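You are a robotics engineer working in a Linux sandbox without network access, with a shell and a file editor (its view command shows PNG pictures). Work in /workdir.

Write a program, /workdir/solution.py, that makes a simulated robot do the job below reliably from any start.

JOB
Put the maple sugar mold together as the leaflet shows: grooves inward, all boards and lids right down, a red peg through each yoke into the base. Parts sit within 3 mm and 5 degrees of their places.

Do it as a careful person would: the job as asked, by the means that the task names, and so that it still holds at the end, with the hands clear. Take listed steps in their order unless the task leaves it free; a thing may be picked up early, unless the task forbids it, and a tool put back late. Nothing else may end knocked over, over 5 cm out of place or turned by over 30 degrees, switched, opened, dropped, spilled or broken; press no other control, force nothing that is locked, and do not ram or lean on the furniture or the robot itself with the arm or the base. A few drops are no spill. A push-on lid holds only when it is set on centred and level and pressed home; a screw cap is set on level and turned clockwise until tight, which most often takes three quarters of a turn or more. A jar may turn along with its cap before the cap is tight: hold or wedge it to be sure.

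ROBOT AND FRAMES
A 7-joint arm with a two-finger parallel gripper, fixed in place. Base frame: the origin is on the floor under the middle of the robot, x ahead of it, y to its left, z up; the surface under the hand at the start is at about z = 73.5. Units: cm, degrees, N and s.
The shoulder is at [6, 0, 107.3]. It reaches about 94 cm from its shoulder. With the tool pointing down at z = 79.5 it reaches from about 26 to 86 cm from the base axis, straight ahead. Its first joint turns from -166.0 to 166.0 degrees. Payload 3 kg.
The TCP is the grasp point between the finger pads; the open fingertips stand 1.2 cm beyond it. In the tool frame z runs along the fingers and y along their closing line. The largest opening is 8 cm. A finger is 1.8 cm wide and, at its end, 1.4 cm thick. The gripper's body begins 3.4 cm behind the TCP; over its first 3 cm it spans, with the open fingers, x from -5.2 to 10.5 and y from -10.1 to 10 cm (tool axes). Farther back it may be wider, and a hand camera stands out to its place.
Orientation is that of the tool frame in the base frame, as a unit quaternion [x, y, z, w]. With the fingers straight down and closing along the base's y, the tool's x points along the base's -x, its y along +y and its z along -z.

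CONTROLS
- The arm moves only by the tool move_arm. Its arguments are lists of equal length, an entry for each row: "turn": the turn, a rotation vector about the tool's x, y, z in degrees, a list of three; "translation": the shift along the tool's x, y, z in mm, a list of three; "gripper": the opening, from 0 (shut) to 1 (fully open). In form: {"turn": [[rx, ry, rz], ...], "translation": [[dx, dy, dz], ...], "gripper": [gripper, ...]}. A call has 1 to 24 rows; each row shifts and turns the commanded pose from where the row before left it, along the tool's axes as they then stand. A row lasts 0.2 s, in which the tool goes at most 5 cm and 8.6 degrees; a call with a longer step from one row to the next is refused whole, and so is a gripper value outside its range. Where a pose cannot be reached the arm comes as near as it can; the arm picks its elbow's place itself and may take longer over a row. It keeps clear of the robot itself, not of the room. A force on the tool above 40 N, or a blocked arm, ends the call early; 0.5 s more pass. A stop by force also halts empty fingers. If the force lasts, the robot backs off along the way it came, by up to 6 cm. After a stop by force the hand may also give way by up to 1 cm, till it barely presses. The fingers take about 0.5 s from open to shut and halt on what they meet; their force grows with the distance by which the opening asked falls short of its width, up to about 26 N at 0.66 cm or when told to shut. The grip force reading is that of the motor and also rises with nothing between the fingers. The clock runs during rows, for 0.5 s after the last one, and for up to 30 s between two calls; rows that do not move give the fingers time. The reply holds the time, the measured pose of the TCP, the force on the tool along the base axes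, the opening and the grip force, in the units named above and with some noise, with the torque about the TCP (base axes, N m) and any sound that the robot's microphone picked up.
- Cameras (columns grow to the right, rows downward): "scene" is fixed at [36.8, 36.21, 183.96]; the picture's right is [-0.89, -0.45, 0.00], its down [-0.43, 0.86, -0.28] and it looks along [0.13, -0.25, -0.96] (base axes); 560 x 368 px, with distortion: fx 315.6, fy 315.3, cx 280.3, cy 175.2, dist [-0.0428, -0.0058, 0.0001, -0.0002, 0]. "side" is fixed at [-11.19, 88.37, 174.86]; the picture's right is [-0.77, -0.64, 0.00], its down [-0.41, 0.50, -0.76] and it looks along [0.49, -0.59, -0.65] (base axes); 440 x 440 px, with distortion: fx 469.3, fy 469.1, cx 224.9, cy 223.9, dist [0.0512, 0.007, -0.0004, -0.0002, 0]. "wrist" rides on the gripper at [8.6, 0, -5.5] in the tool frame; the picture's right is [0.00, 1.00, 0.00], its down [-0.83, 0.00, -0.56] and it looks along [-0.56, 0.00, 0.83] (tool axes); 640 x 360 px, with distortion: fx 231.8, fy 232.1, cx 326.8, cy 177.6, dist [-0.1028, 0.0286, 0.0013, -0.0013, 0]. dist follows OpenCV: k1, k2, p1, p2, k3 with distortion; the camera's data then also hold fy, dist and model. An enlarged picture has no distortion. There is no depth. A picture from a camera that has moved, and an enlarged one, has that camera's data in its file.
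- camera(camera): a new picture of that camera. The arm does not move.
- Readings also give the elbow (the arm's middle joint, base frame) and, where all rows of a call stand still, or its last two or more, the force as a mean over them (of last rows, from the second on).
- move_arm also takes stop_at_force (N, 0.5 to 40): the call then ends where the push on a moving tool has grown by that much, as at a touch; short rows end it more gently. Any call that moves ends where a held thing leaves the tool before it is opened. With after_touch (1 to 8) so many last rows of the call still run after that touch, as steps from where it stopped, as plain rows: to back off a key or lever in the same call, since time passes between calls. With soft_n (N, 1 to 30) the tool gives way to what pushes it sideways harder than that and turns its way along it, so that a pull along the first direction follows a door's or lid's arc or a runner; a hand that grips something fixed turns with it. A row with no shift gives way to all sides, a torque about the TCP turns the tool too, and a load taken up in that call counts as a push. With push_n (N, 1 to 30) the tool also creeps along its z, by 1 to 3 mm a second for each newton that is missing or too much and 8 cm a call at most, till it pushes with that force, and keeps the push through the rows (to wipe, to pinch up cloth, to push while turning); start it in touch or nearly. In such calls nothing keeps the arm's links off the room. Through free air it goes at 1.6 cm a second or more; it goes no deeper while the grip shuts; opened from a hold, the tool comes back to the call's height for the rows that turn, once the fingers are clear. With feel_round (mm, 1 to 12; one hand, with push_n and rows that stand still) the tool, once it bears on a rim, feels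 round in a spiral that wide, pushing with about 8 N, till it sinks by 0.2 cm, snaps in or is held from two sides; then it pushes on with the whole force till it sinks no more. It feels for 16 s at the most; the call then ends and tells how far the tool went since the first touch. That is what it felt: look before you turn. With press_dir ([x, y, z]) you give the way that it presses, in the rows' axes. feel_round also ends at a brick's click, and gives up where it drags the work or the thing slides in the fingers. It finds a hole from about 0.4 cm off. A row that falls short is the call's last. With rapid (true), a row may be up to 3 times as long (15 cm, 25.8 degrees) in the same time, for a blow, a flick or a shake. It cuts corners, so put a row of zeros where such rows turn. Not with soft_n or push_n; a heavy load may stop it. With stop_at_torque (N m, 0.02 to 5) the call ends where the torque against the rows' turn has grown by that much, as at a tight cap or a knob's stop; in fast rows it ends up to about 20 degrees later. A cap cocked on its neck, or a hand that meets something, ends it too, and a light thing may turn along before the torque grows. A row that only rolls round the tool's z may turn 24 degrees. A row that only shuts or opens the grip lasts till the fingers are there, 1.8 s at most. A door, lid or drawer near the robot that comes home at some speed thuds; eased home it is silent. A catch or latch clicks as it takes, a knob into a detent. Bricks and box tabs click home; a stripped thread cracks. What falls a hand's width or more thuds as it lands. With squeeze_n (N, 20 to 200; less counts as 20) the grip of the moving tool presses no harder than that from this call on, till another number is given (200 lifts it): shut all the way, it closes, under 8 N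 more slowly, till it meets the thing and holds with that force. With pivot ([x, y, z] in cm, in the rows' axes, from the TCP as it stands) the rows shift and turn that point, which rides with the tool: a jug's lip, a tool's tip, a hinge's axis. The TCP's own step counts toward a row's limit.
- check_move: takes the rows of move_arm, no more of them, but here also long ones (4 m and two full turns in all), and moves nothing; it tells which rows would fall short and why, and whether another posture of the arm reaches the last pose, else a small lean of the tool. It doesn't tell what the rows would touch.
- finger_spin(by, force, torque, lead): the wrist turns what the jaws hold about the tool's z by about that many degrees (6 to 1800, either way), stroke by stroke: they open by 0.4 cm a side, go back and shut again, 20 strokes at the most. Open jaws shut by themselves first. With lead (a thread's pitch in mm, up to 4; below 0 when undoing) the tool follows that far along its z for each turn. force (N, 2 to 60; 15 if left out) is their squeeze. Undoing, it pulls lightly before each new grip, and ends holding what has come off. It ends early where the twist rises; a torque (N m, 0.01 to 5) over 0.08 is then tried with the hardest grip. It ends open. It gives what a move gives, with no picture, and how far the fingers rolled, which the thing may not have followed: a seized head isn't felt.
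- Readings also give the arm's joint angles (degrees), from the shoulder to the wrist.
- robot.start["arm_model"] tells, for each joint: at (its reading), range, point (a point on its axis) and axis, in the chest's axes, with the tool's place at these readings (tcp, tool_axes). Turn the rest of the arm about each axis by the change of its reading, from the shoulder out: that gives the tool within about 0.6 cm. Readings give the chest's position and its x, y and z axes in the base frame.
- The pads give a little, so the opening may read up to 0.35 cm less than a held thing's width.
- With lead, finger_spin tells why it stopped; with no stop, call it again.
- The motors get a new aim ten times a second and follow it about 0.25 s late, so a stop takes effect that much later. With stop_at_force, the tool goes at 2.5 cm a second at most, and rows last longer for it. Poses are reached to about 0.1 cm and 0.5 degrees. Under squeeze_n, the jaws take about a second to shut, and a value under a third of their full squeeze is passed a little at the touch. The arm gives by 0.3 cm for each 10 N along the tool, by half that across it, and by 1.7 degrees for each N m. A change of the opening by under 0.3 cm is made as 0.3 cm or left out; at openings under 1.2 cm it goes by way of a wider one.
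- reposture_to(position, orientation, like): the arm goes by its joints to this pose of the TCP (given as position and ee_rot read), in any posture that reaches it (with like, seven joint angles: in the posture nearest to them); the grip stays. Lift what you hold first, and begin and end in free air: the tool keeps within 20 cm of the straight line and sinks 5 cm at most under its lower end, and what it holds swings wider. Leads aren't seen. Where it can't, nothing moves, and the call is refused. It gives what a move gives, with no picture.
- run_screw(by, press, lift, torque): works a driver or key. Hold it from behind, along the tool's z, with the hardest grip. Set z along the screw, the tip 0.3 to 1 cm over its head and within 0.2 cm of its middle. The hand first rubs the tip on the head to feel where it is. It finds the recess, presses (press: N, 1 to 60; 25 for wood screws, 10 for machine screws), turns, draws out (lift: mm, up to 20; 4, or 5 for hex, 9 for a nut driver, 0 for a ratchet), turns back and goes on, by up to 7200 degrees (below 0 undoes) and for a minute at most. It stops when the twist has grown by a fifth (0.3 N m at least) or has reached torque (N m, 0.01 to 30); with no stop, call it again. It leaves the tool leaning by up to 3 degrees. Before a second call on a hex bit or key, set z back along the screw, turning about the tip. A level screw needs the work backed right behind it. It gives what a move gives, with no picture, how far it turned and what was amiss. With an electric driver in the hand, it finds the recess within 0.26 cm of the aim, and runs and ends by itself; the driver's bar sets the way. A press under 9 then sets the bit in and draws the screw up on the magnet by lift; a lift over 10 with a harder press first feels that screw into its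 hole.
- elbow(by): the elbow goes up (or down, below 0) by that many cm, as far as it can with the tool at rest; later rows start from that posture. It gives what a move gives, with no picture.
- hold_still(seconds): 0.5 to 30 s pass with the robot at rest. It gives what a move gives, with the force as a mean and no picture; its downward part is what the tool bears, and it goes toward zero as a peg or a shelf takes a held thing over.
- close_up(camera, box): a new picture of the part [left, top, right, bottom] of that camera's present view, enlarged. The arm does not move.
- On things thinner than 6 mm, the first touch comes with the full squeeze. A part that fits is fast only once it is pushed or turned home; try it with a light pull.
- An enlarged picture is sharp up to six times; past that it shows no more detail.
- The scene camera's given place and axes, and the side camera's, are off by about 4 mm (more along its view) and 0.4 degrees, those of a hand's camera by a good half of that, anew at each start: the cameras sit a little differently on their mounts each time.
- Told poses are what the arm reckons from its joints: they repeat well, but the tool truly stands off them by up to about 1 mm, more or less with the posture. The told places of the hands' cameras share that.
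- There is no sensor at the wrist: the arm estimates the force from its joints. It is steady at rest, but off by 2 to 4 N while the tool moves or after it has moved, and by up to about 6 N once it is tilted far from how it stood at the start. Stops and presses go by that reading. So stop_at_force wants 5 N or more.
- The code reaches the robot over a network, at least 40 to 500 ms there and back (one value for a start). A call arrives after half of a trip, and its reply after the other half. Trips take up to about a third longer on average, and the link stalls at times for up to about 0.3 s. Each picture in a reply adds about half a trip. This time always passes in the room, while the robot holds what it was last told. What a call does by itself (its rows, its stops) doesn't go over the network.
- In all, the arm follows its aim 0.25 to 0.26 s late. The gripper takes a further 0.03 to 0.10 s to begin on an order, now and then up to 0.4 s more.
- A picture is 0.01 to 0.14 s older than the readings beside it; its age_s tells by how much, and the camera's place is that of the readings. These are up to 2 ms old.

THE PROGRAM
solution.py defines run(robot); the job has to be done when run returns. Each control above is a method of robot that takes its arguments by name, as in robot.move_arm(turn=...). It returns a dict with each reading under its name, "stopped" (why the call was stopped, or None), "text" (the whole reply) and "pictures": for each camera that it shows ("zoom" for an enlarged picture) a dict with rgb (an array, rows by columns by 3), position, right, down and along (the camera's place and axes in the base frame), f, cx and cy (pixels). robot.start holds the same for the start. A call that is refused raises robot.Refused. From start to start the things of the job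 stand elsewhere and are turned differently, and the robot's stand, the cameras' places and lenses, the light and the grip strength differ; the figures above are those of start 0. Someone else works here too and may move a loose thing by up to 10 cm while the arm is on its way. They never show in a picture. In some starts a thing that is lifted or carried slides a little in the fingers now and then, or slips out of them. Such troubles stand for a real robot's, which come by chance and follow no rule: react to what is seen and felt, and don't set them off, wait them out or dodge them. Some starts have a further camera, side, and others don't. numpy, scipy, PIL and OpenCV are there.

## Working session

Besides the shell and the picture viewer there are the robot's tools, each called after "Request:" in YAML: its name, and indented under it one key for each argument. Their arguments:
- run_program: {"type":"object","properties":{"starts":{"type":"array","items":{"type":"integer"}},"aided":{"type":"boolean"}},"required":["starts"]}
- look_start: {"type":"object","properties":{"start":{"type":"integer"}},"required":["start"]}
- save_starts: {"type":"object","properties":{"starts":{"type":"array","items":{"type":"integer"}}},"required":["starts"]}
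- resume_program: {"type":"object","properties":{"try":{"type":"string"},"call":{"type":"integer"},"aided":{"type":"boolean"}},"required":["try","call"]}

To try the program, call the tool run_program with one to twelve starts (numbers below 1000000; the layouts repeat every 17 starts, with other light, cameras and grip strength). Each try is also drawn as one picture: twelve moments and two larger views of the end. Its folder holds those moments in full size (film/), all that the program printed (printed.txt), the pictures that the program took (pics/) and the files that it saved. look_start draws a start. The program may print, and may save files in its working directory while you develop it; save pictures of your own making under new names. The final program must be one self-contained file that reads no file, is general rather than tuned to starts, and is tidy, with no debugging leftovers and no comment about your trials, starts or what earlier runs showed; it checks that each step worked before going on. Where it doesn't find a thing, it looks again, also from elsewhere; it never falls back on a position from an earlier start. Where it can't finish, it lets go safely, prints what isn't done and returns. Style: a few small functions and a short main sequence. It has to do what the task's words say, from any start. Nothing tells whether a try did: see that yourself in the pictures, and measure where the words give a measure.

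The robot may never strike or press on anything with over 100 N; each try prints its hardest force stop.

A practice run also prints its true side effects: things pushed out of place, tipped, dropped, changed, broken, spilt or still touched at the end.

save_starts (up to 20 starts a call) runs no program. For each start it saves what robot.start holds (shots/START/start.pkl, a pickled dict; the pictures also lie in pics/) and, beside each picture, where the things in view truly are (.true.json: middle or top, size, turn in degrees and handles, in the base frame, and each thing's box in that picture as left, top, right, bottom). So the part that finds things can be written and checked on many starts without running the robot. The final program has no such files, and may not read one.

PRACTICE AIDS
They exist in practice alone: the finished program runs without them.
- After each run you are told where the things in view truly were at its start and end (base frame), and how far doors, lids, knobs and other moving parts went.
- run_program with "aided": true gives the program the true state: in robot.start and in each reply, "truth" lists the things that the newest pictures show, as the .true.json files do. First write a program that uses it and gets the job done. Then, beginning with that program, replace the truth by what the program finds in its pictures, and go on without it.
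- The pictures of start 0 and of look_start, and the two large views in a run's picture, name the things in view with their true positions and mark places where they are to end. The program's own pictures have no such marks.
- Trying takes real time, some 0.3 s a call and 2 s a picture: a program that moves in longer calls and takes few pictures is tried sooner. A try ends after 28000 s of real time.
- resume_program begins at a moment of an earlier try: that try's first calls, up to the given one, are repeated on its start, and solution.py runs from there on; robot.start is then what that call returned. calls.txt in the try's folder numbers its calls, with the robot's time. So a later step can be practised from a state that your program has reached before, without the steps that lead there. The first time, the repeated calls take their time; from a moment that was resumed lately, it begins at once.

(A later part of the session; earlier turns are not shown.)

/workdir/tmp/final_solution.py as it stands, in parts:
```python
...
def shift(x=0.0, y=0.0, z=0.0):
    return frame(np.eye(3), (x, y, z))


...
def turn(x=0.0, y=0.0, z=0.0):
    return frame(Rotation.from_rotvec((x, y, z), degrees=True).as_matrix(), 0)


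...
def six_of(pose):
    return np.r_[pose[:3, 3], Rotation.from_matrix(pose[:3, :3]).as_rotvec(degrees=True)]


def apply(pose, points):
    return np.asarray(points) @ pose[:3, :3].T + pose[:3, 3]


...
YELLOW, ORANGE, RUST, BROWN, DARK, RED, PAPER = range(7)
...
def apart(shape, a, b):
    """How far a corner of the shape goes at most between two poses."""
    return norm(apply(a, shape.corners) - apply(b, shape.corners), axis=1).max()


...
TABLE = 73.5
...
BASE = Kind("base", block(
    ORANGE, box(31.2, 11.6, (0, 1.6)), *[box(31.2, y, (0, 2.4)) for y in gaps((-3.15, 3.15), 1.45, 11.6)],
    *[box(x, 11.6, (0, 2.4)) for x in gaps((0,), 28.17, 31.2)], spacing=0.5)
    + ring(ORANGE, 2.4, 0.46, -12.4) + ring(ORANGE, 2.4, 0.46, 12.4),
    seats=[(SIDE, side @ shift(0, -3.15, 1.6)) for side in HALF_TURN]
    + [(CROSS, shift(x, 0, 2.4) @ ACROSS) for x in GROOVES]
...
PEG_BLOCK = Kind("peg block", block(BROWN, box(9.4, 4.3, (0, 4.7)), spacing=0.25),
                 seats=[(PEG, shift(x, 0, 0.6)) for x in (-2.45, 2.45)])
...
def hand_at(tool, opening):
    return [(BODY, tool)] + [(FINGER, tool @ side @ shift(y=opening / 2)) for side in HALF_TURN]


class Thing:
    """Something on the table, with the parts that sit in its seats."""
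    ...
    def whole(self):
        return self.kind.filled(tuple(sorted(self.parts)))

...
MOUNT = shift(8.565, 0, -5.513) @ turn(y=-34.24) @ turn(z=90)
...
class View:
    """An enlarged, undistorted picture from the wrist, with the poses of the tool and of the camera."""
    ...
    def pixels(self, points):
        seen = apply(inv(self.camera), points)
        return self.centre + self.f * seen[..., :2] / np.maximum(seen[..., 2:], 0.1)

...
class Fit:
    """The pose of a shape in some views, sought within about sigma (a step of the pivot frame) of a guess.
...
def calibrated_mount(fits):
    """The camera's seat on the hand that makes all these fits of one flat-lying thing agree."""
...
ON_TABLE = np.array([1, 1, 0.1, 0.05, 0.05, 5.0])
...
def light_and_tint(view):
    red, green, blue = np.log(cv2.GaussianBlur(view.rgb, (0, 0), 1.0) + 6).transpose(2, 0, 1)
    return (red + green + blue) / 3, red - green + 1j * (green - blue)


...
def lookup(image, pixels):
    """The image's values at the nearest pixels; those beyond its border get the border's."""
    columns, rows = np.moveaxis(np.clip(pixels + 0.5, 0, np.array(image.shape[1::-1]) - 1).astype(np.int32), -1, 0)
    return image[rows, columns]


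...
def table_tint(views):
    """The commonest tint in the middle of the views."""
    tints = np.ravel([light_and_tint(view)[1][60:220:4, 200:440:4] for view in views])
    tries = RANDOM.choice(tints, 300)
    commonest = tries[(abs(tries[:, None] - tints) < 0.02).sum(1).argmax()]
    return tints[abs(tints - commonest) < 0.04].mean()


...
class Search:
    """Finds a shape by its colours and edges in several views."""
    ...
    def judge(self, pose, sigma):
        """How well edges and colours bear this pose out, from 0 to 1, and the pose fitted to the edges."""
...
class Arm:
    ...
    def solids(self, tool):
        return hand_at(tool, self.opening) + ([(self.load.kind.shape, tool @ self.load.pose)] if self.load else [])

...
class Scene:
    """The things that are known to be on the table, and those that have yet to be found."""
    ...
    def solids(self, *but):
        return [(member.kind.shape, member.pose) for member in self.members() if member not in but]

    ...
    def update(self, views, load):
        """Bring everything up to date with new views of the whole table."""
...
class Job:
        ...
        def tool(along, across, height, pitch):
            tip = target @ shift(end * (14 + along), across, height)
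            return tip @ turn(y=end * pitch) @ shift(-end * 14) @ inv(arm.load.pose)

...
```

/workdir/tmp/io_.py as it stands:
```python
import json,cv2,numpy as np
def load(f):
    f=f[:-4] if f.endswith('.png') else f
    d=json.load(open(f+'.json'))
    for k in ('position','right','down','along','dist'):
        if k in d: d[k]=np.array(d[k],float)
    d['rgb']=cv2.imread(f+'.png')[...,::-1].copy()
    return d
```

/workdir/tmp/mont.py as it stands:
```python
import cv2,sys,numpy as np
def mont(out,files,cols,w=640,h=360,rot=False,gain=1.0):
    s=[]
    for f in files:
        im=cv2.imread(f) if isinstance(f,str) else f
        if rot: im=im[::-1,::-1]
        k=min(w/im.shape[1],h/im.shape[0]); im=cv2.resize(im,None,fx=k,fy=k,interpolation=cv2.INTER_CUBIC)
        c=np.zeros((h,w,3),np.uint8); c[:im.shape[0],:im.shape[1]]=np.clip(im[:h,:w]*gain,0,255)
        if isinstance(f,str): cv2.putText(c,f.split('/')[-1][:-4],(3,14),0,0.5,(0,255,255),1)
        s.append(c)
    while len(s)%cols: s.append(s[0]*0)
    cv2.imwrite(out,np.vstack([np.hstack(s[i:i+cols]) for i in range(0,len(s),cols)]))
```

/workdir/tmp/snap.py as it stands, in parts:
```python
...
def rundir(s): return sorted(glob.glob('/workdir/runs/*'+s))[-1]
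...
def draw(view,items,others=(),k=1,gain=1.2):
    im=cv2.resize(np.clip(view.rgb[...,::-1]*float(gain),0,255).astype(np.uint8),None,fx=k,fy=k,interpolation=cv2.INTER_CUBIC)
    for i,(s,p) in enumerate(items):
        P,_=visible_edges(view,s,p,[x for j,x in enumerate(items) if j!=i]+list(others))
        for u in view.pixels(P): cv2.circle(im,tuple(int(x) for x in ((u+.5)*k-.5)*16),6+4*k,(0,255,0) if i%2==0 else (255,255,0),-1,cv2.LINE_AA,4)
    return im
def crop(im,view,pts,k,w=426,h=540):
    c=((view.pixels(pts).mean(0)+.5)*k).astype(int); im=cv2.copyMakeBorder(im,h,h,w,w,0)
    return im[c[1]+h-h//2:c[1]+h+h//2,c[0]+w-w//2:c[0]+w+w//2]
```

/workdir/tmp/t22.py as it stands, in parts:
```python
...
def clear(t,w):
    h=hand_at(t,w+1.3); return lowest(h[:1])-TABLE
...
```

Request:
run_program:
  starts: [300,301,302,303,304,305]

```text
start 300: the program ran to its end; ended at 821 s after 506 calls; force stops 0; side effects: none; picture: runs/037_start300/film.png
truly, at the start (base frame, cm): sugar mold base middle [32.5, 39.4, 74.7], turned -144.0 degrees; grooved side board middle [16.4, 74.1, 76.9], turned -18.0 degrees; grooved side board middle [14.7, 68.9, 76.9], turned 162.0 degrees; cross board middle [0.8, 56.1, 76.5], turned -30.0 degrees; cross board middle [4.4, 54.0, 76.5], turned -30.0 degrees; cross board middle [8.0, 51.9, 76.5], turned -30.0 degrees; cross board middle [11.7, 49.8, 76.5], turned -30.0 degrees; cross board middle [15.3, 47.6, 76.5], turned -30.0 degrees; dark yoke middle [43.8, 17.2, 75.1], turned 129.0 degrees; red peg middle [56.7, 1.1, 78.4], turned -74.0 degrees; dark yoke middle [48.2, 6.0, 75.1], turned 90.0 degrees; red peg middle [61.5, 2.5, 78.4], turned -74.0 degrees; press lid middle [49.0, 35.9,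 75.3], turned -61.0 degrees; press lid middle [55.9, 20.6, 75.3], turned -124.0 degrees; press lid middle [63.2, 30.1, 75.3], turned -73.0 degrees; press lid middle [75.6, 40.7, 75.3], turned -123.0 degrees
truly, at the end (base frame, cm): sugar mold base middle [32.4, 39.4, 74.7], turned -144.0 degrees; grooved side board middle [34.4, 36.9, 77.9], turned -144.0 degrees; grooved side board middle [30.6, 42.0, 77.9], turned 36.0 degrees; cross board middle [24.0, 33.3, 78.3], turned 37.0 degrees; cross board middle [28.2, 36.4, 78.3], turned 37.0 degrees; cross board middle [32.5, 39.5, 78.3], turned 37.0 degrees; cross board middle [40.8, 45.5, 78.3], turned 37.0 degrees; cross board middle [36.6, 42.5, 78.3], turned 37.0 degrees; dark yoke middle [22.4, 32.1, 79.7], turned -144.0 degrees; red peg middle [42.5, 46.6, 79.1], turned 6.0 degrees; dark yoke middle [42.5, 46.6, 79.7], turned -144.0 degrees; red peg middle [22.4, 32.1, 79.1], turned -25.0 degrees; press lid middle [30.4, 37.9, 81.7], turned -144.0 degrees; press lid middle [38.8, 44.0, 81.7], turned -145.0 degrees; press lid middle [34.6, 41.0, 81.7], turned 36.0 degrees; press lid middle [26.2, 34.8, 81.7], turned -143.0 degrees
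The mold is put together.

start 301: the program ran to its end; ended at 954 s after 524 calls; force stops 0; side effects: none; picture: runs/037_start301/film.png
truly, at the start (base frame, cm): sugar mold base middle [57.4, 7.6, 74.7], turned -94.0 degrees; grooved side board middle [70.4, 42.3, 76.9], turned -96.0 degrees; grooved side board middle [65.0, 42.9, 76.9], turned 84.0 degrees; cross board middle [49.4, 48.8, 76.5], turned -66.0 degrees; cross board middle [51.1, 45.0, 76.5], turned -66.0 degrees; cross board middle [52.8, 41.2, 76.5], turned -66.0 degrees; cross board middle [54.5, 37.3, 76.5], turned -66.0 degrees; cross board middle [56.2, 33.5, 76.5], turned -66.0 degrees; dark yoke middle [44.8, -2.1, 75.1], turned -146.0 degrees; red peg middle [47.1, -33.4, 78.4], turned -123.0 degrees; dark yoke middle [48.1, -25.5, 75.1], turned -59.0 degrees; red peg middle [51.3, -36.1, 78.4], turned -123.0 degrees; press lid middle [53.2, -14.4, 75.3], turned -67.0 degrees; press lid middle [60.1, -23.6, 75.3], turned 173.0 degrees; press lid middle [70.4, -9.3, 75.3], turned -91.0 degrees; press lid middle [71.1, -20.4, 75.3], turned -113.0 degrees
truly, at the end (base frame, cm): sugar mold base middle [57.5, 8.1, 74.7], turned -94.0 degrees; grooved side board middle [60.6, 7.9, 77.9], turned -94.0 degrees; grooved side board middle [54.3, 8.4, 77.9], turned 86.0 degrees; cross board middle [58.3, 18.6, 78.3], turned -94.0 degrees; cross board middle [57.9, 13.3, 78.3], turned -95.0 degrees; cross board middle [57.5, 8.1, 78.3], turned -94.0 degrees; cross board middle [57.1, 2.9, 78.3], turned -94.0 degrees; cross board middle [56.8, -2.3, 78.3], turned -95.0 degrees; dark yoke middle [58.3, 20.5, 79.7], turned 86.0 degrees; red peg middle [58.3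, 20.4, 79.1], turned -35.0 degrees; dark yoke middle [56.5, -4.3, 79.7], turned -94.0 degrees; red peg middle [56.6, -4.4, 79.1], turned -65.0 degrees; press lid middle [57.3, 5.4, 81.7], turned -94.0 degrees; press lid middle [58.0, 15.9, 81.7], turned -94.0 degrees; press lid middle [57.0, 0.3, 81.7], turned -94.0 degrees; press lid middle [57.6, 10.7, 81.7], turned -94.0 degrees
The mold is put together.

start 302: the program ran to its end; ended at 946 s after 535 calls; force stops 0; side effects: none; picture: runs/037_start302/film.png
truly, at the start (base frame, cm): sugar mold base middle [62.5, 6.5, 74.7], turned 24.0 degrees; grooved side board middle [70.9, 42.1, 76.9], turned -87.0 degrees; grooved side board middle [65.5, 41.8, 76.9], turned 93.0 degrees; cross board middle [51.7, 54.1, 76.5], turned -88.0 degrees; cross board middle [51.8, 49.9, 76.5], turned -88.0 degrees; cross board middle [52.0, 45.8, 76.5], turned -88.0 degrees; cross board middle [52.1, 41.6, 76.5], turned -88.0 degrees; cross board middle [52.2, 37.4, 76.5], turned -88.0 degrees; dark yoke middle [51.9, -10.3, 75.1], turned 95.0 degrees; red peg middle [56.9, -26.2, 78.4], turned -91.0 degrees; dark yoke middle [48.9, -19.1, 75.1], turned -111.0 degrees; red peg middle [61.9, -26.3, 78.4], turned -91.0 degrees; press lid middle [68.1, -9.9, 75.3], turned -100.0 degrees; press lid middle [62.9, -18.6, 75.3], turned 62.0 degrees; press lid middle [76.3, -11.0, 75.3], turned -90.0 degrees; press lid middle [73.2, -23.2, 75.3], turned -81.0 degrees
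truly, at the end (base frame, cm): sugar mold base middle [62.4, 6.4, 74.7], turned 24.0 degrees; grooved side board middle [63.8, 3.5, 77.9], turned -156.0 degrees; grooved side board middle [61.1, 9.2, 77.9], turned 24.0 degrees; cross board middle [62.4, 6.4, 78.3], turned -155.0 degrees; cross board middle [52.9, 2.1, 78.3], turned -155.0 degrees; cross board middle [57.7, 4.3, 78.3], turned 25.0 degrees; cross board middle [67.2, 8.5, 78.3], turned 25.0 degrees; cross board middle [71.9, 10.7, 78.3], turned 25.0 degrees; dark yoke middle [51.2, 1.2, 79.7], turned -155.0 degrees; red peg middle [73.7, 11.5, 79.1], turned -36.0 degrees; dark yoke middle [73.7, 11.4, 79.7], turned 25.0 degrees; red peg middle [51.1, 1.2, 79.1], turned -36.0 degrees; press lid middle [60.1, 5.3, 81.7], turned -155.0 degrees; press lid middle [55.4, 3.1, 81.7], turned 25.0 degrees; press lid middle [64.9, 7.4, 81.7], turned 25.0 degrees; press lid middle [69.7, 9.6, 81.7], turned 25.0 degrees
The mold is put together.

start 303: the program ran to its end; ended at 4442 s after 1940 calls; force stops 0; side effects: none; picture: runs/037_start303/film.png
truly, at the start (base frame, cm): sugar mold base middle [66.0, 12.5, 74.7], turned -84.0 degrees; grooved side board middle [71.1, 48.7, 76.9], turned -98.0 degrees; grooved side board middle [65.7, 49.4, 76.9], turned 82.0 degrees; cross board middle [54.1, 52.7, 76.5], turned -100.0 degrees; cross board middle [53.3, 48.5, 76.5], turned -100.0 degrees; cross board middle [52.6, 44.4, 76.5], turned -100.0 degrees; cross board middle [51.8, 40.3, 76.5], turned -100.0 degrees; cross board middle [51.1, 36.1, 76.5], turned -100.0 degrees; dark yoke middle [49.5, -0.2, 75.1], turned 0.0 degrees; red peg middle [54.3, -30.5, 78.4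], turned -118.0 degrees; dark yoke middle [51.7, -13.3, 75.1], turned -71.0 degrees; red peg middle [58.7, -32.9, 78.4], turned -118.0 degrees; press lid middle [61.9, -9.8, 75.3], turned -75.0 degrees; press lid middle [67.9, -25.2, 75.3], turned -92.0 degrees; press lid middle [72.4, -10.0, 75.3], turned 104.0 degrees; press lid middle [77.1, -20.8, 75.3], turned -80.0 degrees
truly, at the end (base frame, cm): sugar mold base middle [66.0, 12.5, 74.7], turned -84.0 degrees; grooved side board middle [69.1, 12.8, 77.9], turned -84.0 degrees; grooved side board middle [62.8, 12.2, 77.9], turned 96.0 degrees; cross board middle [67.1, 2.2, 78.3], turned 95.0 degrees; cross board middle [66.5, 7.4, 78.3], turned 95.0 degrees; cross board middle [66.0, 12.6, 78.3], turned 95.0 degrees; cross board middle [65.4, 17.7, 78.3], turned 95.0 degrees; cross board middle [64.8, 22.9, 78.3], turned 96.0 degrees; dark yoke middle [64.5, 24.9, 79.7], turned -85.0 degrees; red peg middle [54.3, -30.5, 78.4], turned -118.0 degrees; dark yoke middle [67.3, 0.2, 79.7], turned -85.0 degrees; red peg middle [58.7, -32.9, 78.4], turned -118.0 degrees; press lid middle [61.9, -9.8, 75.3], turned -75.0 degrees; press lid middle [67.9, -25.2, 75.3], turned -92.0 degrees; press lid middle [72.4, -10.0, 75.3], turned 104.0 degrees; press lid middle [77.1, -20.8, 75.3], turned -80.0 degrees
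Looking again, because no peg can be got at.
Looking again, because no peg can be got at.
Looking again, because no peg can be got at.
Looking again, because no peg can be got at.
Looking again, because no peg can be got at.
Looking again, because no peg can be got at.
Looking again, because no peg can be got at.
Looking again, because no peg can be got at.
Looking again, because no peg can be got at.
Looking again, because no peg can be got at.
Looking again, because no peg can be got at.
Looking again, because no peg can be got at.
Looking again, because no peg can be got at.
Looking again, because no peg can be got at.
Looking again, because no peg can be got at.
Looking again, because no peg can be got at.
Looking again, because no peg can be got at.
Looking again, because no peg can be got at.
Looking again, because no peg can be got at.
Looking again, because no peg can be got at.
Looking again, because no peg can be got at.
Looking again, because no peg can be got at.
Looking again, because no peg can be got at.
Looking again, because no peg can be got at.
Looking again, because no peg can be got at.
Looking again, because no peg can be got at.
Looking again, because no peg can be got at.
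Not done: a peg is not in, a peg is not in, a lid is not in, a lid is not in, a lid is not in, a lid is not in.

start 304: the program ran to its end; ended at 1019 s after 619 calls; force stops 0; side effects: none; picture: runs/037_start304/film.png
truly, at the start (base frame, cm): sugar mold base middle [56.9, 15.7, 74.7], turned 8.0 degrees; grooved side board middle [72.5, 45.9, 76.9], turned -91.0 degrees; grooved side board middle [67.1, 45.9, 76.9], turned 89.0 degrees; cross board middle [54.3, 47.0, 76.5], turned -125.0 degrees; cross board middle [51.9, 43.6, 76.5], turned -125.0 degrees; cross board middle [49.4, 40.1, 76.5], turned -125.0 degrees; cross board middle [47.0, 36.7, 76.5], turned -125.0 degrees; cross board middle [44.6, 33.3, 76.5], turned -125.0 degrees; dark yoke middle [45.2, -6.2, 75.1], turned 169.0 degrees; red peg middle [60.5, -30.1, 78.4], turned -103.0 degrees; dark yoke middle [43.5, -18.6, 75.1], turned -103.0 degrees; red peg middle [65.3, -31.3, 78.4], turned -103.0 degrees; press lid middle [57.2, -9.7, 75.3], turned -120.0 degrees; press lid middle [61.2, -21.9, 75.3], turned -78.0 degrees; press lid middle [70.6, 0.5, 75.3], turned -74.0 degrees; press lid middle [71.3, -17.2, 75.3], turned -110.0 degrees
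truly, at the end (base frame, cm): sugar mold base middle [56.6, 15.7, 74.7], turned 8.0 degrees; grooved side board middle [57.0, 12.5, 77.9], turned -172.0 degrees; grooved side board middle [56.1, 18.7, 77.9], turned 8.0 degrees; cross board middle [56.5, 15.7, 78.3], turned -172.0 degrees; cross board middle [61.7, 16.4, 78.3], turned -172.0 degrees; cross board middle [66.8, 17.1, 78.3], turned -172.0 degrees; cross board middle [51.4, 15.0, 78.3], turned -172.0 degrees; cross board middle [46.3, 14.2, 78.3], turned -172.0 degrees; dark yoke middle [44.2, 13.9, 79.7], turned -172.0 degrees; red peg middle [68.8, 17.3, 79.1], turned -23.0 degrees; dark yoke middle [68.8, 17.3, 79.7], turned 8.0 degrees; red peg middle [44.2, 13.9, 79.1], turned -52.0 degrees; press lid middle [64.3, 16.7, 81.7], turned -172.0 degrees; press lid middle [54.0, 15.2, 81.7], turned 8.0 degrees; press lid middle [48.8, 14.5, 81.7], turned -172.0 degrees; press lid middle [59.2, 16.0, 81.7], turned 8.0 degrees
Looking again, because the cross board fell out of the fingers.
Looking again, because the lid is not where it was.
The mold is put together.

start 305: the program ran to its end; ended at 972 s after 517 calls; force stops 0; side effects: none; picture: runs/037_start305/film.png
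truly, at the start (base frame, cm): sugar mold base middle [52.3, 22.1, 74.7], turned 25.0 degrees; grooved side board middle [65.2, 50.1, 76.9], turned -94.0 degrees; grooved side board middle [59.8, 50.5, 76.9], turned 86.0 degrees; cross board middle [46.2, 59.0, 76.5], turned -87.0 degrees; cross board middle [46.5, 54.8, 76.5], turned -87.0 degrees; cross board middle [46.7, 50.7, 76.5], turned -87.0 degrees; cross board middle [47.0, 46.5, 76.5], turned -87.0 degrees; cross board middle [47.2, 42.3, 76.5], turned -87.0 degrees; dark yoke middle [44.9, 0.9, 75.1], turned -32.0 degrees; red peg middle [42.1, -20.9, 78.4], turned -122.0 degrees; dark yoke middle [42.4, -9.9, 75.1], turned 101.0 degrees; red peg middle [46.3, -23.5, 78.4], turned -122.0 degrees; press lid middle [55.3, 1.5, 75.3], turned -79.0 degrees; press lid middle [54.2, -12.2, 75.3], turned -122.0 degrees; press lid middle [65.2, -5.1, 75.3], turned -127.0 degrees; press lid middle [76.3, -16.3, 75.3], turned -81.0 degrees
truly, at the end (base frame, cm): sugar mold base middle [52.2, 21.9, 74.7], turned 25.0 degrees; grooved side board middle [53.5, 19.0, 77.9], turned -155.0 degrees; grooved side board middle [50.8, 24.7, 77.9], turned 25.0 degrees; cross board middle [61.5, 26.2, 78.3], turned -155.0 degrees; cross board middle [56.8, 24.0, 78.3], turned -154.0 degrees; cross board middle [47.5, 19.6, 78.3], turned -155.0 degrees; cross board middle [42.7, 17.4, 78.3], turned 25.0 degrees; cross board middle [52.2, 21.8, 78.3], turned 25.0 degrees; dark yoke middle [40.9, 16.5, 79.7], turned 25.0 degrees; red peg middle [40.9, 16.5, 79.1], turned -66.0 degrees; dark yoke middle [63.3, 27.1, 79.7], turned -155.0 degrees; red peg middle [63.3, 27.1, 79.1], turned -34.0 degrees; press lid middle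 [45.1, 18.4, 81.7], turned -155.0 degrees; press lid middle [59.3, 25.1, 81.7], turned -155.0 degrees; press lid middle [54.5, 22.9, 81.7], turned -155.0 degrees; press lid middle [49.9, 20.7, 81.7], turned 26.0 degrees
The mold is put together.
```

View /workdir/runs/037_start303/film.png

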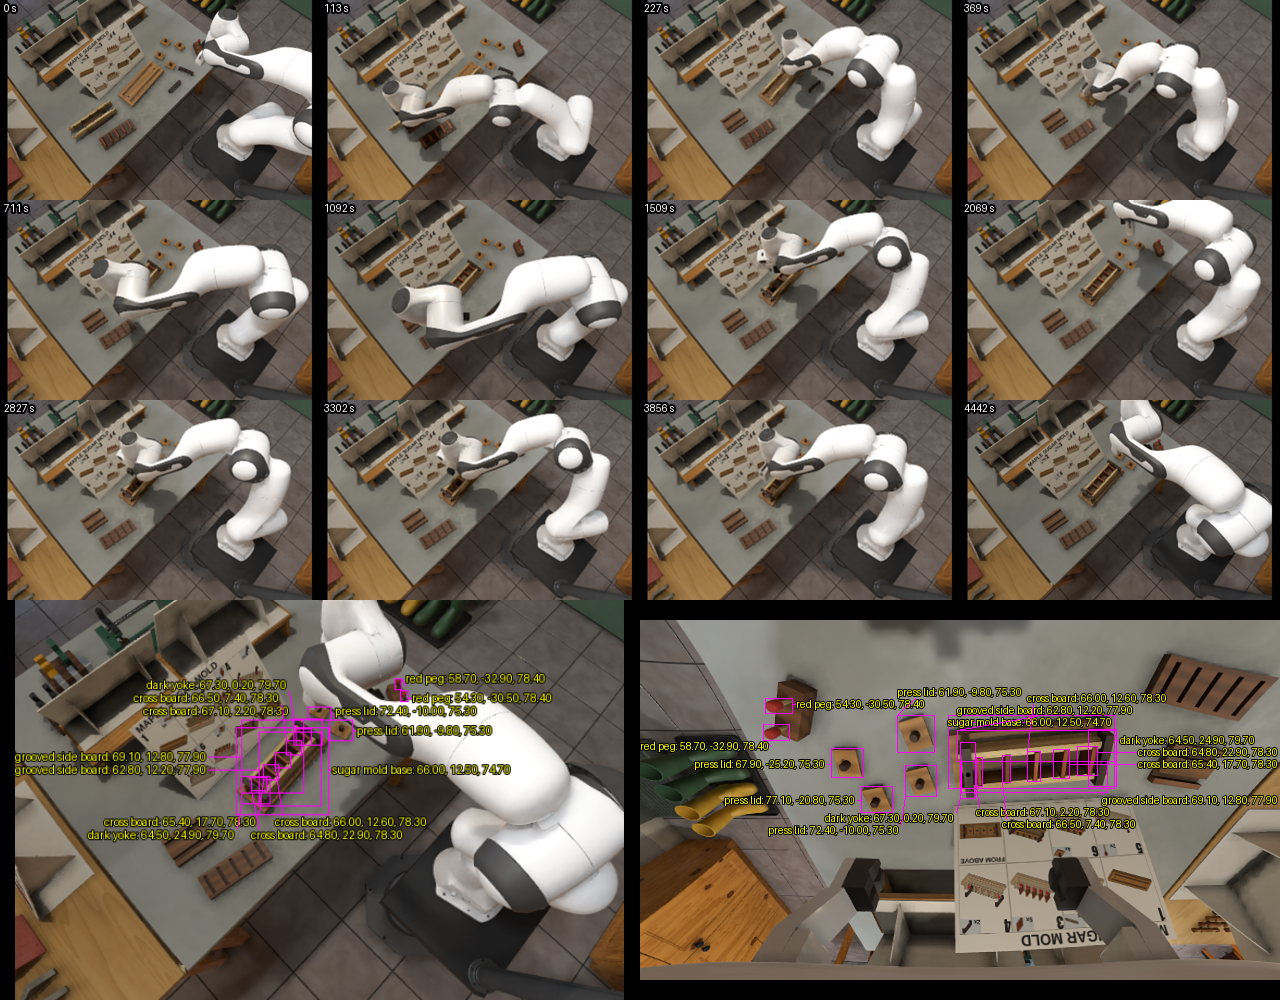

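```bash
cd /workdir/runs/037_start303; ls; ls pics | head -20; ls pics | wc -l; awk 'NR>=300 && NR<=380' calls.txt | tr '\n' ';' | cut -c1-2500; cat ../../tmp/snap.py
```

```text
calls.txt
film
film.png
pics
printed.txt
solution.py
000_scene.json
000_scene.png
000_side.json
000_side.png
000_wrist.json
000_wrist.png
003_zoom.json
003_zoom.png
007_zoom.json
007_zoom.png
011_zoom.json
011_zoom.png
014_zoom.json
014_zoom.png
018_zoom.json
018_zoom.png
021_zoom.json
021_zoom.png
025_zoom.json
025_zoom.png
1072
300 521.7 s move_arm;301 523.7 s move_arm;302 524.9 s hold_still;303 525.0 s close_up;304 527.1 s hold_still;305 527.3 s close_up;306 528.5 s move_arm;307 529.3 s move_arm;308 530.2 s move_arm;309 531.0 s move_arm;310 531.8 s move_arm;311 532.6 s move_arm;312 533.6 s move_arm;313 534.5 s move_arm;314 535.3 s move_arm;315 537.1 s move_arm;316 539.8 s move_arm;317 541.7 s move_arm;318 543.5 s move_arm;319 544.7 s hold_still;320 544.8 s close_up;321 546.7 s hold_still;322 546.9 s close_up;323 548.0 s move_arm;324 548.9 s move_arm;325 549.7 s move_arm;326 550.5 s move_arm;327 551.4 s move_arm;328 552.2 s move_arm;329 553.0 s move_arm;330 553.9 s move_arm;331 554.8 s move_arm;332 556.6 s move_arm;333 559.0 s move_arm;334 560.3 s move_arm;335 562.3 s move_arm;336 563.5 s hold_still;337 563.9 s close_up;338 566.0 s move_arm;339 570.3 s move_arm;340 571.4 s hold_still;341 571.5 s close_up;342 575.0 s move_arm;343 576.2 s hold_still;344 576.3 s close_up;345 579.9 s move_arm;346 581.0 s hold_still;347 581.1 s close_up;348 584.7 s move_arm;349 585.8 s hold_still;350 586.0 s close_up;351 596.8 s move_arm;352 597.8 s move_arm;353 598.9 s hold_still;354 599.1 s close_up;355 603.2 s move_arm;356 604.3 s hold_still;357 604.5 s close_up;358 608.6 s move_arm;359 609.8 s hold_still;360 609.9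 s close_up;361 617.6 s move_arm;362 620.5 s move_arm;363 621.6 s hold_still;364 621.7 s close_up;365 625.8 s move_arm;366 627.0 s hold_still;367 627.1 s close_up;368 631.3 s move_arm;369 632.4 s hold_still;370 632.7 s close_up;371 640.9 s move_arm;372 644.8 s move_arm;373 645.9 s hold_still;374 646.0 s close_up;375 650.6 s move_arm;376 651.8 s hold_still;377 651.9 s close_up;378 656.0 s move_arm;379 657.1 s hold_still;380 657.2 s close_up;
import glob,sys,pickle,time,json
exec(''.join(open(f).read() for f in sorted(glob.glob('/workdir/src/p[1-8]*.py')))+open('/workdir/tmp/debug_head.py').read())
from mont import mont
from io_ import load
KINDS={k.name:k for k in (*PARTS,BASE,*FIXTURES)}
def rundir(s): return sorted(glob.glob('/workdir/runs/*'+s))[-1]
def snaps(s): return pickle.load(open(rundir(s)+'/snaps.pkl','rb'))
def mkview(rgb,tool,cam,f,c,opening):
    t=tool@MOUNT
    w=View(dict(rgb=rgb,f=f,cx=c[0],cy=c[1],right=t[:3,0],down=t[:3,1],along=t[:3,2],position=t[:3,3]),inv(tool)@cam)
    w.hand=hand_at(tool,opening); return w
def unpack(sn):
    views=[mkview(cv2.imdecode(v[0],1),*v[1:]) for v in sn['views']]
    sc=Scene(); sc.absent=[]; sc.tint=sn['tint']; sc.views=views
    for name,pose,parts in sn['things']:
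        t=Thing(KINDS[name],pose,parts)
        for s,p in parts.items(): t.parts[s].pose=p
        sc.things.append(t)
        if t.kind is BASE: sc.base=t
    return sc,views
def run_mount(d): return MOUNT@step(np.array(open(d+'/log.txt').read().split('mount [')[1].split(']')[0].split(),float))
def draw(view,items,others=(),k=1,gain=1.2):
    im=cv2.resize(np.clip(view.rgb[...,::-1]*float(gain),0,255).astype(np.uint8),None,fx=k,fy=k,interpolation=cv2.INTER_CUBIC)
    for i,(s,p) in enumerate(items):
        P,_=visible_edges(view,s,p,[x for j,x in enumerate(items) if j!=i]+list(others))
        for u in view.pixels(P): cv2.circle(im,tuple(int(x) for x in ((u+.5)*k-.5)*16),6+4*k,(0,255,0) if i%2==0 else (255,255,0),-1,cv2.LINE_AA,4)
    return im
def crop(im,view,pts,k,w=426,h=540):
    c=((view.pixels(pts).mean(0)+.5)*k).astype(int); im=cv2.copyMakeBorder(im,h,h,w,w,0)
    return im[c[1]+h-h//2:c[1]+h+h//2,c[0]+w-w//2:c[0]+w+w//2]
```

```bash
cd /workdir/tmp; cat io_.py; cat > t54.py <<'E'
from snap import *
d=rundir('037_start303')
def pic(n):
    j=json.load(open(f'{d}/pics/{n:03d}_zoom.json')); j['rgb']=cv2.imread(f'{d}/pics/{n:03d}_zoom.png')[...,::-1]; return j
def view(n,mount=MOUNT):
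    v=View(pic(n),mount); v.hand=hand_at(v.tool,8); return v
if __name__=='__main__':
    print(sorted(int(f.split('/')[-1].split('_')[0]) for f in glob.glob(d+'/pics/*zoom.png'))[:12])
    V=[view(n) for n in (3,7,11,14)]
    sc=Scene(); sc.update(V,None)
    print('\n'.join(_LOG))
    cv2.imwrite('a.png',np.vstack([np.hstack([draw(v,sc.solids()) for v in V[i:i+2]]) for i in (0,2)]))
E
python3 t54.py
```

```text
import json,cv2,numpy as np
def load(f):
    f=f[:-4] if f.endswith('.png') else f
    d=json.load(open(f+'.json'))
    for k in ('position','right','down','along','dist'):
        if k in d: d[k]=np.array(d[k],float)
    d['rgb']=cv2.imread(f+'.png')[...,::-1].copy()
    return d
[3, 7, 11, 14, 18, 21, 25, 29, 32, 37, 46, 48]Traceback (most recent call last):
  File "/workdir/tmp/t54.py", line 11, in <module>
    print('\n'.join(_LOG))
                    ^^^^
NameError: name '_LOG' is not defined. Did you mean: 'LOG'?
```

```bash
cd /workdir/tmp; sed -i 's/^from snap import \*/from snap import *\nfrom snap import _LOG/' t54.py; python3 t54.py
```

```text
[3, 7, 11, 14, 18, 21, 25, 29, 32, 37, 46, 48]
find base [] 0.81 [ 66.07 12.55 73.3 -0.04 0.01 -83.82]
find side board rack [0, 1] 0.64 [68.24 49.13 73.36 0.03 0.04 82.41]
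find cross board rack [0, 1, 2, 3, 4] 0.78 [ 52.57 44.44 73.07 -0.17 -0.08 170.34]
find peg block [0, 1] 0.30 [ 56.57 -31.82 73.31 -0.13 -0.02 -27.3 ]
find peg block [] 0.30 [ 56.51 -31.77 73.32 -0.1 0.04 152.83]
find leaflet [] 0.78 [78.24 17.95 73.71 -0.99 29.98 3.79]
confirm side board 0.67 1215 [ 0.06 0.09 0.01 -0.24 -1.64 -0.09]
confirm side board 0.69 719 [-0.13 -0.79 0.12 -0.08 0.2 -0.04]
confirm cross board 0.69 472 [-0.02 -0.04 -0.06 0.39 -0.02 -0.09]
confirm cross board 0.90 483 [-0.01 0.01 -0.02 0.06 -0.23 0.07]
confirm cross board 0.90 485 [-0.05 0.02 -0.03 0.38 0.06 0.07]
confirm cross board 0.91 484 [-0.05 0.12 -0.08 1.95 -0.4 -0.42]
confirm cross board 0.73 481 [ 0.04 0.13 -0.06 1.67 -0.68 -0.88]
find yoke [] 0.64 [ 51.85 -13.32 73.27 -0.08 -0.01 -160.28]
find yoke [] 0.56 [49.56 -0.36 73.31 -0.04 0.03 89.9 ]
find lid [] 0.80 [72.33 -9.93 73.23 0.06 0.03 14.96]
find lid [] 0.77 [ 61.96 -9.74 73.22 -0.09 0.02 -164.71]
find lid [] 0.74 [ 77.11 -20.63 73.26 -0.08 -0.04 11.47]
find lid [] 0.58 [ 67.91 -25.09 73.25 -0.04 -0.04 0.47]
snap 0 survey
```

```bash
cd /workdir/tmp; cat > t55.py <<'E'
from t54 import *
V=[view(n) for n in (3,7,11,14)]
tint=table_tint(V); th=Thing(PEG_BLOCK,shift(56.5,-31.7,TABLE)@turn(z=-28),(0,1))
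s=Search(V,tint,th.whole,[])
fit=Fit(V,th.whole,th.pose,ON_TABLE*0.35,[],shift(*apply(th.pose,th.whole.middle)))
print(tint,fit.support,fit.share,fit.count,s.judge(th.pose,ON_TABLE)[0])
ims=[]
for v,m in zip(V,s.maps):
    f=Fit([v],th.whole,fit.pose,ON_TABLE*0.35); print(f.support,f.share,f.count,f.moved)
    inside=apply(fit.pose,s.probes[0]); sh=lookup(m,v.pixels(inside))[np.arange(96),s.colours]; print({c:round(float(sh[s.colours==c].mean()),2) for c in set(s.colours)})
    if f.count>50:
        ims.append(np.hstack([crop(draw(v,[],k=4),v,th.corners,4,420,420),crop(draw(v,[(th.whole,fit.pose)],k=4),v,th.corners,4,420,420)]))
        l,t=light_and_tint(v); px=v.pixels(inside[s.colours==BROWN]); T=lookup(t,px)-tint; print('hue',np.percentile(np.angle(T,deg=True),[10,50,90]),'sat',np.percentile(abs(T),[10,50,90]))
cv2.imwrite('a.png',np.vstack(ims))
E
python3 t55.py
```

```text
(0.040980283+0.040530067j) 0.36079599937971263 0.6789137380191693 626 0.30113489947635896
0.7618466874044277 0.9066147859922179 257 [-0.15 -0.06 -0.   -0.    0.   -0.38]
{np.int64(0): -0.5, np.int64(3): 0.24, np.int64(5): 0.43}
hue [25.27 28.02 34.14] sat [0.2  0.25 0.37]
0.5740397972911927 0.7410714285714286 336 [-0.11  0.53 -0.02 -0.   -0.   -0.44]
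{np.int64(0): -0.24, np.int64(3): 0.21, np.int64(5): 0.3}
hue [ 4.71 39.82 43.08] sat [0.08 0.46 0.54]
1.0 1.0 35 [-0.04  0.5  -0.01 -0.   -0.   -0.11]
{np.int64(0): 0.0, np.int64(3): 0.07, np.int64(5): 0.0}
0.0 0.0 0 [0. 0. 0. 0. 0. 0.]
{np.int64(0): 0.0, np.int64(3): 0.0, np.int64(5): 0.0}
```

View /workdir/tmp/a.png

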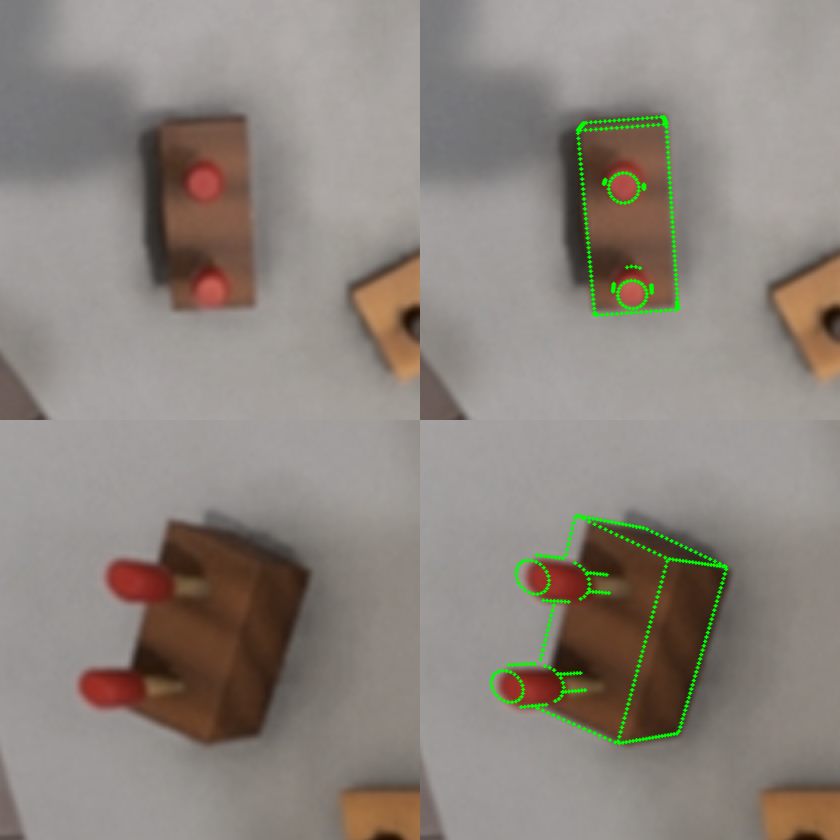

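```bash
cd /workdir/tmp; cat > t56.py <<'E'
from t54 import *
from t54 import _LOG
V=[view(n) for n in (3,7,11,14)]
sc=Scene(); sc.update(V,None); _LOG.clear()
base=sc.base
fits=[Fit([view(n)],BASE.shape,base.pose,[0.4,0.4,0.3,0.4,0.4,1],sc.solids(base)) for n in (18,21,25,29,32)]
print([(round(f.support,2),f.moved) for f in fits])
mount=calibrated_mount(fits); print(six_of(inv(MOUNT)@mount))
poses=[f.views[0].tool@mount@inv(f.views[0].camera)@f.pose for f in fits]
print([round(apart(BASE.shape,poses[0],p),2) for p in poses])
pickle.dump(mount,open('m303.pkl','wb'))
V=[view(n,mount) for n in (3,7,11,14)]
sc.update(V,None); print('\n'.join(_LOG)); _LOG.clear()
N=sorted(int(f.split('/')[-1].split('_')[0]) for f in glob.glob(d+'/pics/*zoom.png'))
print([(n,round(pic(n)['f'])) for n in N if 335<n<470])
th=Thing(PEG_BLOCK,shift(56.5,-31.7,TABLE)@turn(z=-28),(0,1))
for n in [3,7,11]+[n for n in N if 335<n<520 and pic(n)['f']<240]:
    v=view(n,mount); f=Fit([v],th.whole,th.pose,[0.5,0.5,0.01,0.01,0.01,2]); 
    if f.count>50: print(n,round(f.support,2),f.count,f.moved,v.tool[:3,3])
E
python3 t56.py
```

```text
[(np.float64(0.75), array([ 0.07,  0.14, -0.39,  0.1 , -0.08, -0.03])), (np.float64(0.82), array([ 0.04,  0.3 , -0.36,  0.16, -0.21, -0.13])), (np.float64(0.87), array([-0.05,  0.08, -0.31, -0.22,  0.02,  0.04])), (np.float64(0.91), array([-0.12, -0.15, -0.39, -0.43,  0.18,  0.01])), (np.float64(0.9), array([-0.09, -0.03, -0.38,  0.  ,  0.11,  0.03]))]
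[ 0.02  0.16 -0.38  0.15  0.09  0.05]
[np.float64(0.0), np.float64(0.11), np.float64(0.18), np.float64(0.06), np.float64(0.06)]
confirm base 0.93 2551 [-0.1 0.1 0.08 0.02 0.02 0. ]
confirm side board rack 0.78 2520 [-0.05 0.05 0.11 0.02 0.04 -0.04]
confirm cross board rack 0.91 3388 [-0.08 0.05 0.02 -0.01 -0.01 -0.06]
confirm leaflet 0.85 515 [ 0.04 0.11 0.12 -0.03 -0.03 -0.09]
confirm yoke 0.81 715 [-0.13 0.03 -0.03 -0.02 -0. -0.54]
confirm yoke 0.83 787 [-0.12 0.15 -0.04 0. 0.04 -0.08]
confirm lid 0.87 743 [-0.01 0.06 -0.04 -0. -0.01 0.61]
confirm lid 0.94 743 [-0.06 0.06 -0.05 -0. -0. 0.28]
confirm lid 0.82 739 [-0.02 0.04 -0.08 -0.02 -0.02 0.23]
confirm lid 0.81 762 [-0.03 0.05 -0.13 -0.02 -0.02 -1.2 ]
find peg block [0, 1] 0.59 [ 56.55 -31.73 73.33 -0.04 0.08 152.61]
confirm side board 0.73 1224 [ 0.17 0.93 -0. -0.1 -1.23 -0.03]
confirm side board 0.82 680 [-0.14 -0.88 0.08 0.57 0.48 0.09]
confirm cross board 0.70 475 [-0.03 -0.06 0.03 0.61 -0.04 -0.07]
confirm cross board 0.88 485 [-0.01 -0.03 0.05 0.13 -0.18 -0.04]
confirm cross board 0.92 494 [-0.04 -0.03 0.05 0.34 -0.08 0.18]
confirm cross board 0.90 488 [-0.05 0.07 -0. 1.67 -0.32 -0.29]
confirm cross board 0.78 485 [ 0.01 0.09 0. 1.28 -0.61 -0.72]
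confirm peg 0.64 110 [ 0.1 -0.04 -0.02 -0.24 -0.24 -0.01]
confirm peg 0.61 104 [ 0.04 0.03 -0.02 -0.49 0.06 -0.03]
snap 1 survey
[(341, 354), (343, 348), (359, 354), (361, 348), (376, 353), (381, 212), (384, 212), (387, 212), (390, 212), (394, 345), (398, 347), (401, 347), (405, 525), (408, 528), (411, 528), (416, 539), (419, 542), (422, 525), (426, 520), (430, 519), (433, 507), (437, 340), (441, 339), (446, 212), (449, 212), (452, 212), (455, 212), (459, 342), (462, 340), (466, 342)]
3 0.76 257 [-0.08 -0.03  0.   -0.    0.    0.23] [ 55.33 -30.39 112.01]
7 0.57 335 [-0.04  0.33 -0.   -0.   -0.    0.24] [ 64.11  -1.64 112.01]
387 0.59 333 [-0.07  0.31 -0.   -0.    0.    0.37] [ 63.84  -3.04 112.09]
390 0.73 253 [-0.11 -0.01 -0.   -0.    0.    0.08] [ 54.55 -31.63 111.99]
449 0.6 343 [-0.14  0.53 -0.    0.   -0.   -0.14] [ 56.11  13.33 111.93]
452 0.7 325 [-0.06  0.13 -0.   -0.   -0.   -0.84] [ 56.06 -13.5  112.01]
455 0.78 329 [-0.15  0.01 -0.   -0.   -0.   -0.07] [ 42.77 -36.74 112.02]
499 0.71 290 [ 0.01 -0.   -0.   -0.    0.   -0.41] [ 64.01 -22.16 112.03]
503 0.58 346 [-0.02  0.53 -0.    0.   -0.    0.38] [ 67.24   9.7  111.94]
```

```bash
cd /workdir/tmp; cat > t57.py <<'E'
from t54 import *
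mount=pickle.load(open('m303.pkl','rb'))
th=Thing(PEG_BLOCK,shift(56.5,-31.7,TABLE)@turn(z=-28),(0,1))
ims=[]
for n in (7,449,503):
    v=view(n,mount)
    ims.append(np.vstack([crop(draw(v,[],k=5),v,th.corners,5,420,420),crop(draw(v,[(th.whole,th.pose)],k=5),v,th.corners,5,420,420)]))
    print(n,v.pixels(th.middle))
cv2.imwrite('a.png',np.hstack(ims))
E
python3 t57.py; grep -h "mount \|find peg\|confirm peg " ../runs/03[0-5]_*/log.txt | awk '/^mount/{printf "\n%s | ", $0; c=0} /^find peg/{printf "F%s ", $(NF>9? 6:5)} /^confirm peg [0-9]/{if(c++<2) printf "%s ", $3}' | head -50; grep -h "^find peg" ../runs/03[0-5]_*/log.txt | cut -c1-30 | sort | uniq -c | sort -k7 | head -40
```

```text
7 [173.84 115.08]
449 [98.93 91.82]
503 [114.1   58.94]
F0.56 0.65 0.56 
mount [-0.28 0. 0.05 -0.01 -0.2 0.01] | 0.74 0.56 F0.68 
mount [-0.08 0.08 0.03 -0.02 0.06 -0.04] | 0.61 0.63 F0.39 F[59.59 
mount [ 0.23 -0.17 0.2 -0.01 0.05 0.32] | F0.39 F[59.11 F0.51 0.59 0.68 F0.43 F0.55 
mount [-0.08 0.03 0.25 0.06 -0.01 -0.1 ] | 0.62 0.57 F0.55 
mount [-0.05 0.1 0.07 0.01 0.04 -0.19] | 0.60 0.67 F0.56 
mount [ 0.13 0.17 -0.33 0.02 0.03 0.15] | 0.69 0.65 F0.25 F[ 
mount [-0.11 -0.14 -0.33 0.2 -0.15 -0.16] | F0.61 0.60 0.61 F0.68 
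mount [0.06 0.02 0.13 0.09 0.03 0.02] | 0.56 0.71 F[ F0.64 
mount [ 0.08 -0.13 0.35 -0.15 -0.02 -0.05] | 0.66 0.60 F0.63 
mount [ 0.2 0.2 0.09 0.09 -0. 0.1 ] | 0.73 0.84 F0.40 F[ 
mount [ 0.08 0.02 -0.37 -0.03 0.01 0.11] | 0.76 0.78 F0.50 
mount [-0.11 0.1 -0.19 -0.19 -0.11 0.11] | 0.67 0.67 F0.72 
mount [ 0.02 0.08 0.03 -0.05 0.14 0.14] | 0.65 0.70 F0.52 
mount [ 0.18 0.2 0.09 -0.17 0.06 0.12] | 0.57 0.65 F0.77 
mount [-0.09 0.19 0.13 -0.04 -0.02 -0.08] | 0.90 0.82 F0.51 
mount [-0.48 0.1 -0.21 0.09 -0.21 0.03] | 0.76 0.77 F0.29 F[ 
mount [ 0.15 -0.03 0.8 -0.01 0.06 0.03] | F0.62 0.52 0.62 F0.47 
mount [ 0.07 -0.03 0.2 0. 0.21 0.17] | 0.58 0.71 F0.57 F0.65 
mount [-0.39 0.11 -0.13 0.16 -0.06 -0.18] | 0.84 0.79 F0.54 
mount [0.19 0.22 0.09 0.03 0.02 0.17] | 0.78 0.87 F0.49 
mount [ 0.11 -0.06 -0.42 0.28 -0.02 -0.08] | 0.77 0.79 F0.61 
mount [ 0.15 0.29 0.5 -0.26 -0.06 -0.01] | 0.54 0.76 F0.50 
mount [-0.17 0.26 0.12 -0.11 0.14 0.07] | 0.59 0.59 F0.58 
mount [0.08 0.2 0.43 0.04 0.09 0.05] | 0.66 0.80 F0.63 
mount [ 0.08 -0.12 0.34 -0.12 -0.03 -0.05] | 0.75 0.60 F0.52 
mount [-0.12 0.1 -0.2 -0.18 -0.11 0.11] | 0.75 0.56 F0.78 
mount [-0.1 0.17 0.13 -0.04 -0.01 -0.09] | 0.83 0.85 F0.63 
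mount [-0.39 0.11 -0.13 0.16 -0.1 -0.11] | 0.81 0.86 F0.53 
mount [-0.18 0.27 0.11 -0.1 0.17 0.06] | 0.56 0.58 F0.54 
mount [-0.18 0.27 0.12 -0.1 0.18 0.03] | 0.50 0.53 F0.54 
mount [-0.06 0.06 0.3 0.25 0.12 -0.04] | 0.60 0.55 F0.35 F[ F0.66 
mount [-0.17 -0.15 0.04 0.01 0.09 0.1 ] | 0.68 0.65 F0.60 
mount [-0.17 0.19 0.07 -0. 0.13 0.05] | 0.52 0.76       1 find peg block [0, 1] 0.25 [ 5
      1 find peg block [0, 1] 0.29 [ 6
      1 find peg block [0, 1] 0.35 [ 5
      2 find peg block [0, 1] 0.39 [59
      1 find peg block [0, 1] 0.40 [ 5
      1 find peg block [0, 1] 0.43 [59
      1 find peg block [0, 1] 0.47 [ 6
      1 find peg block [0, 1] 0.49 [ 6
      1 find peg block [0, 1] 0.50 [ 4
      1 find peg block [0, 1] 0.50 [ 5
      1 find peg block [0, 1] 0.51 [ 2
      1 find peg block [0, 1] 0.51 [ 5
      1 find peg block [0, 1] 0.52 [ 2
      1 find peg block [0, 1] 0.52 [ 5
      1 find peg block [0, 1] 0.53 [ 4
      2 find peg block [0, 1] 0.54 [ 4
      1 find peg block [0, 1] 0.54 [ 5
      1 find peg block [0, 1] 0.55 [ 4
      1 find peg block [0, 1] 0.55 [ 5
      1 find peg block [0, 1] 0.56 [ 5
      1 find peg block [0, 1] 0.56 [ 7
      1 find peg block [0, 1] 0.57 [ 6
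      1 find peg block [0, 1] 0.58 [ 5
      1 find peg block [0, 1] 0.60 [ 4
      1 find peg block [0, 1] 0.61 [ 5
      1 find peg block [0, 1] 0.61 [58
      1 find peg block [0, 1] 0.62 [ 6
      1 find peg block [0, 1] 0.63 [ 4
      1 find peg block [0, 1] 0.63 [ 6
      1 find peg block [0, 1] 0.63 [70
      1 find peg block [0, 1] 0.64 [ 6
      1 find peg block [0, 1] 0.65 [ 7
      1 find peg block [0, 1] 0.66 [ 6
      1 find peg block [0, 1] 0.68 [ 5
      1 find peg block [0, 1] 0.68 [ 6
      1 find peg block [0, 1] 0.72 [ 5
      1 find peg block [0, 1] 0.77 [ 4
      1 find peg block [0, 1] 0.78 [ 4
      1 find peg block [] 0.50 [ 52.73
      1 find peg block [] 0.29 [ 56.48
```

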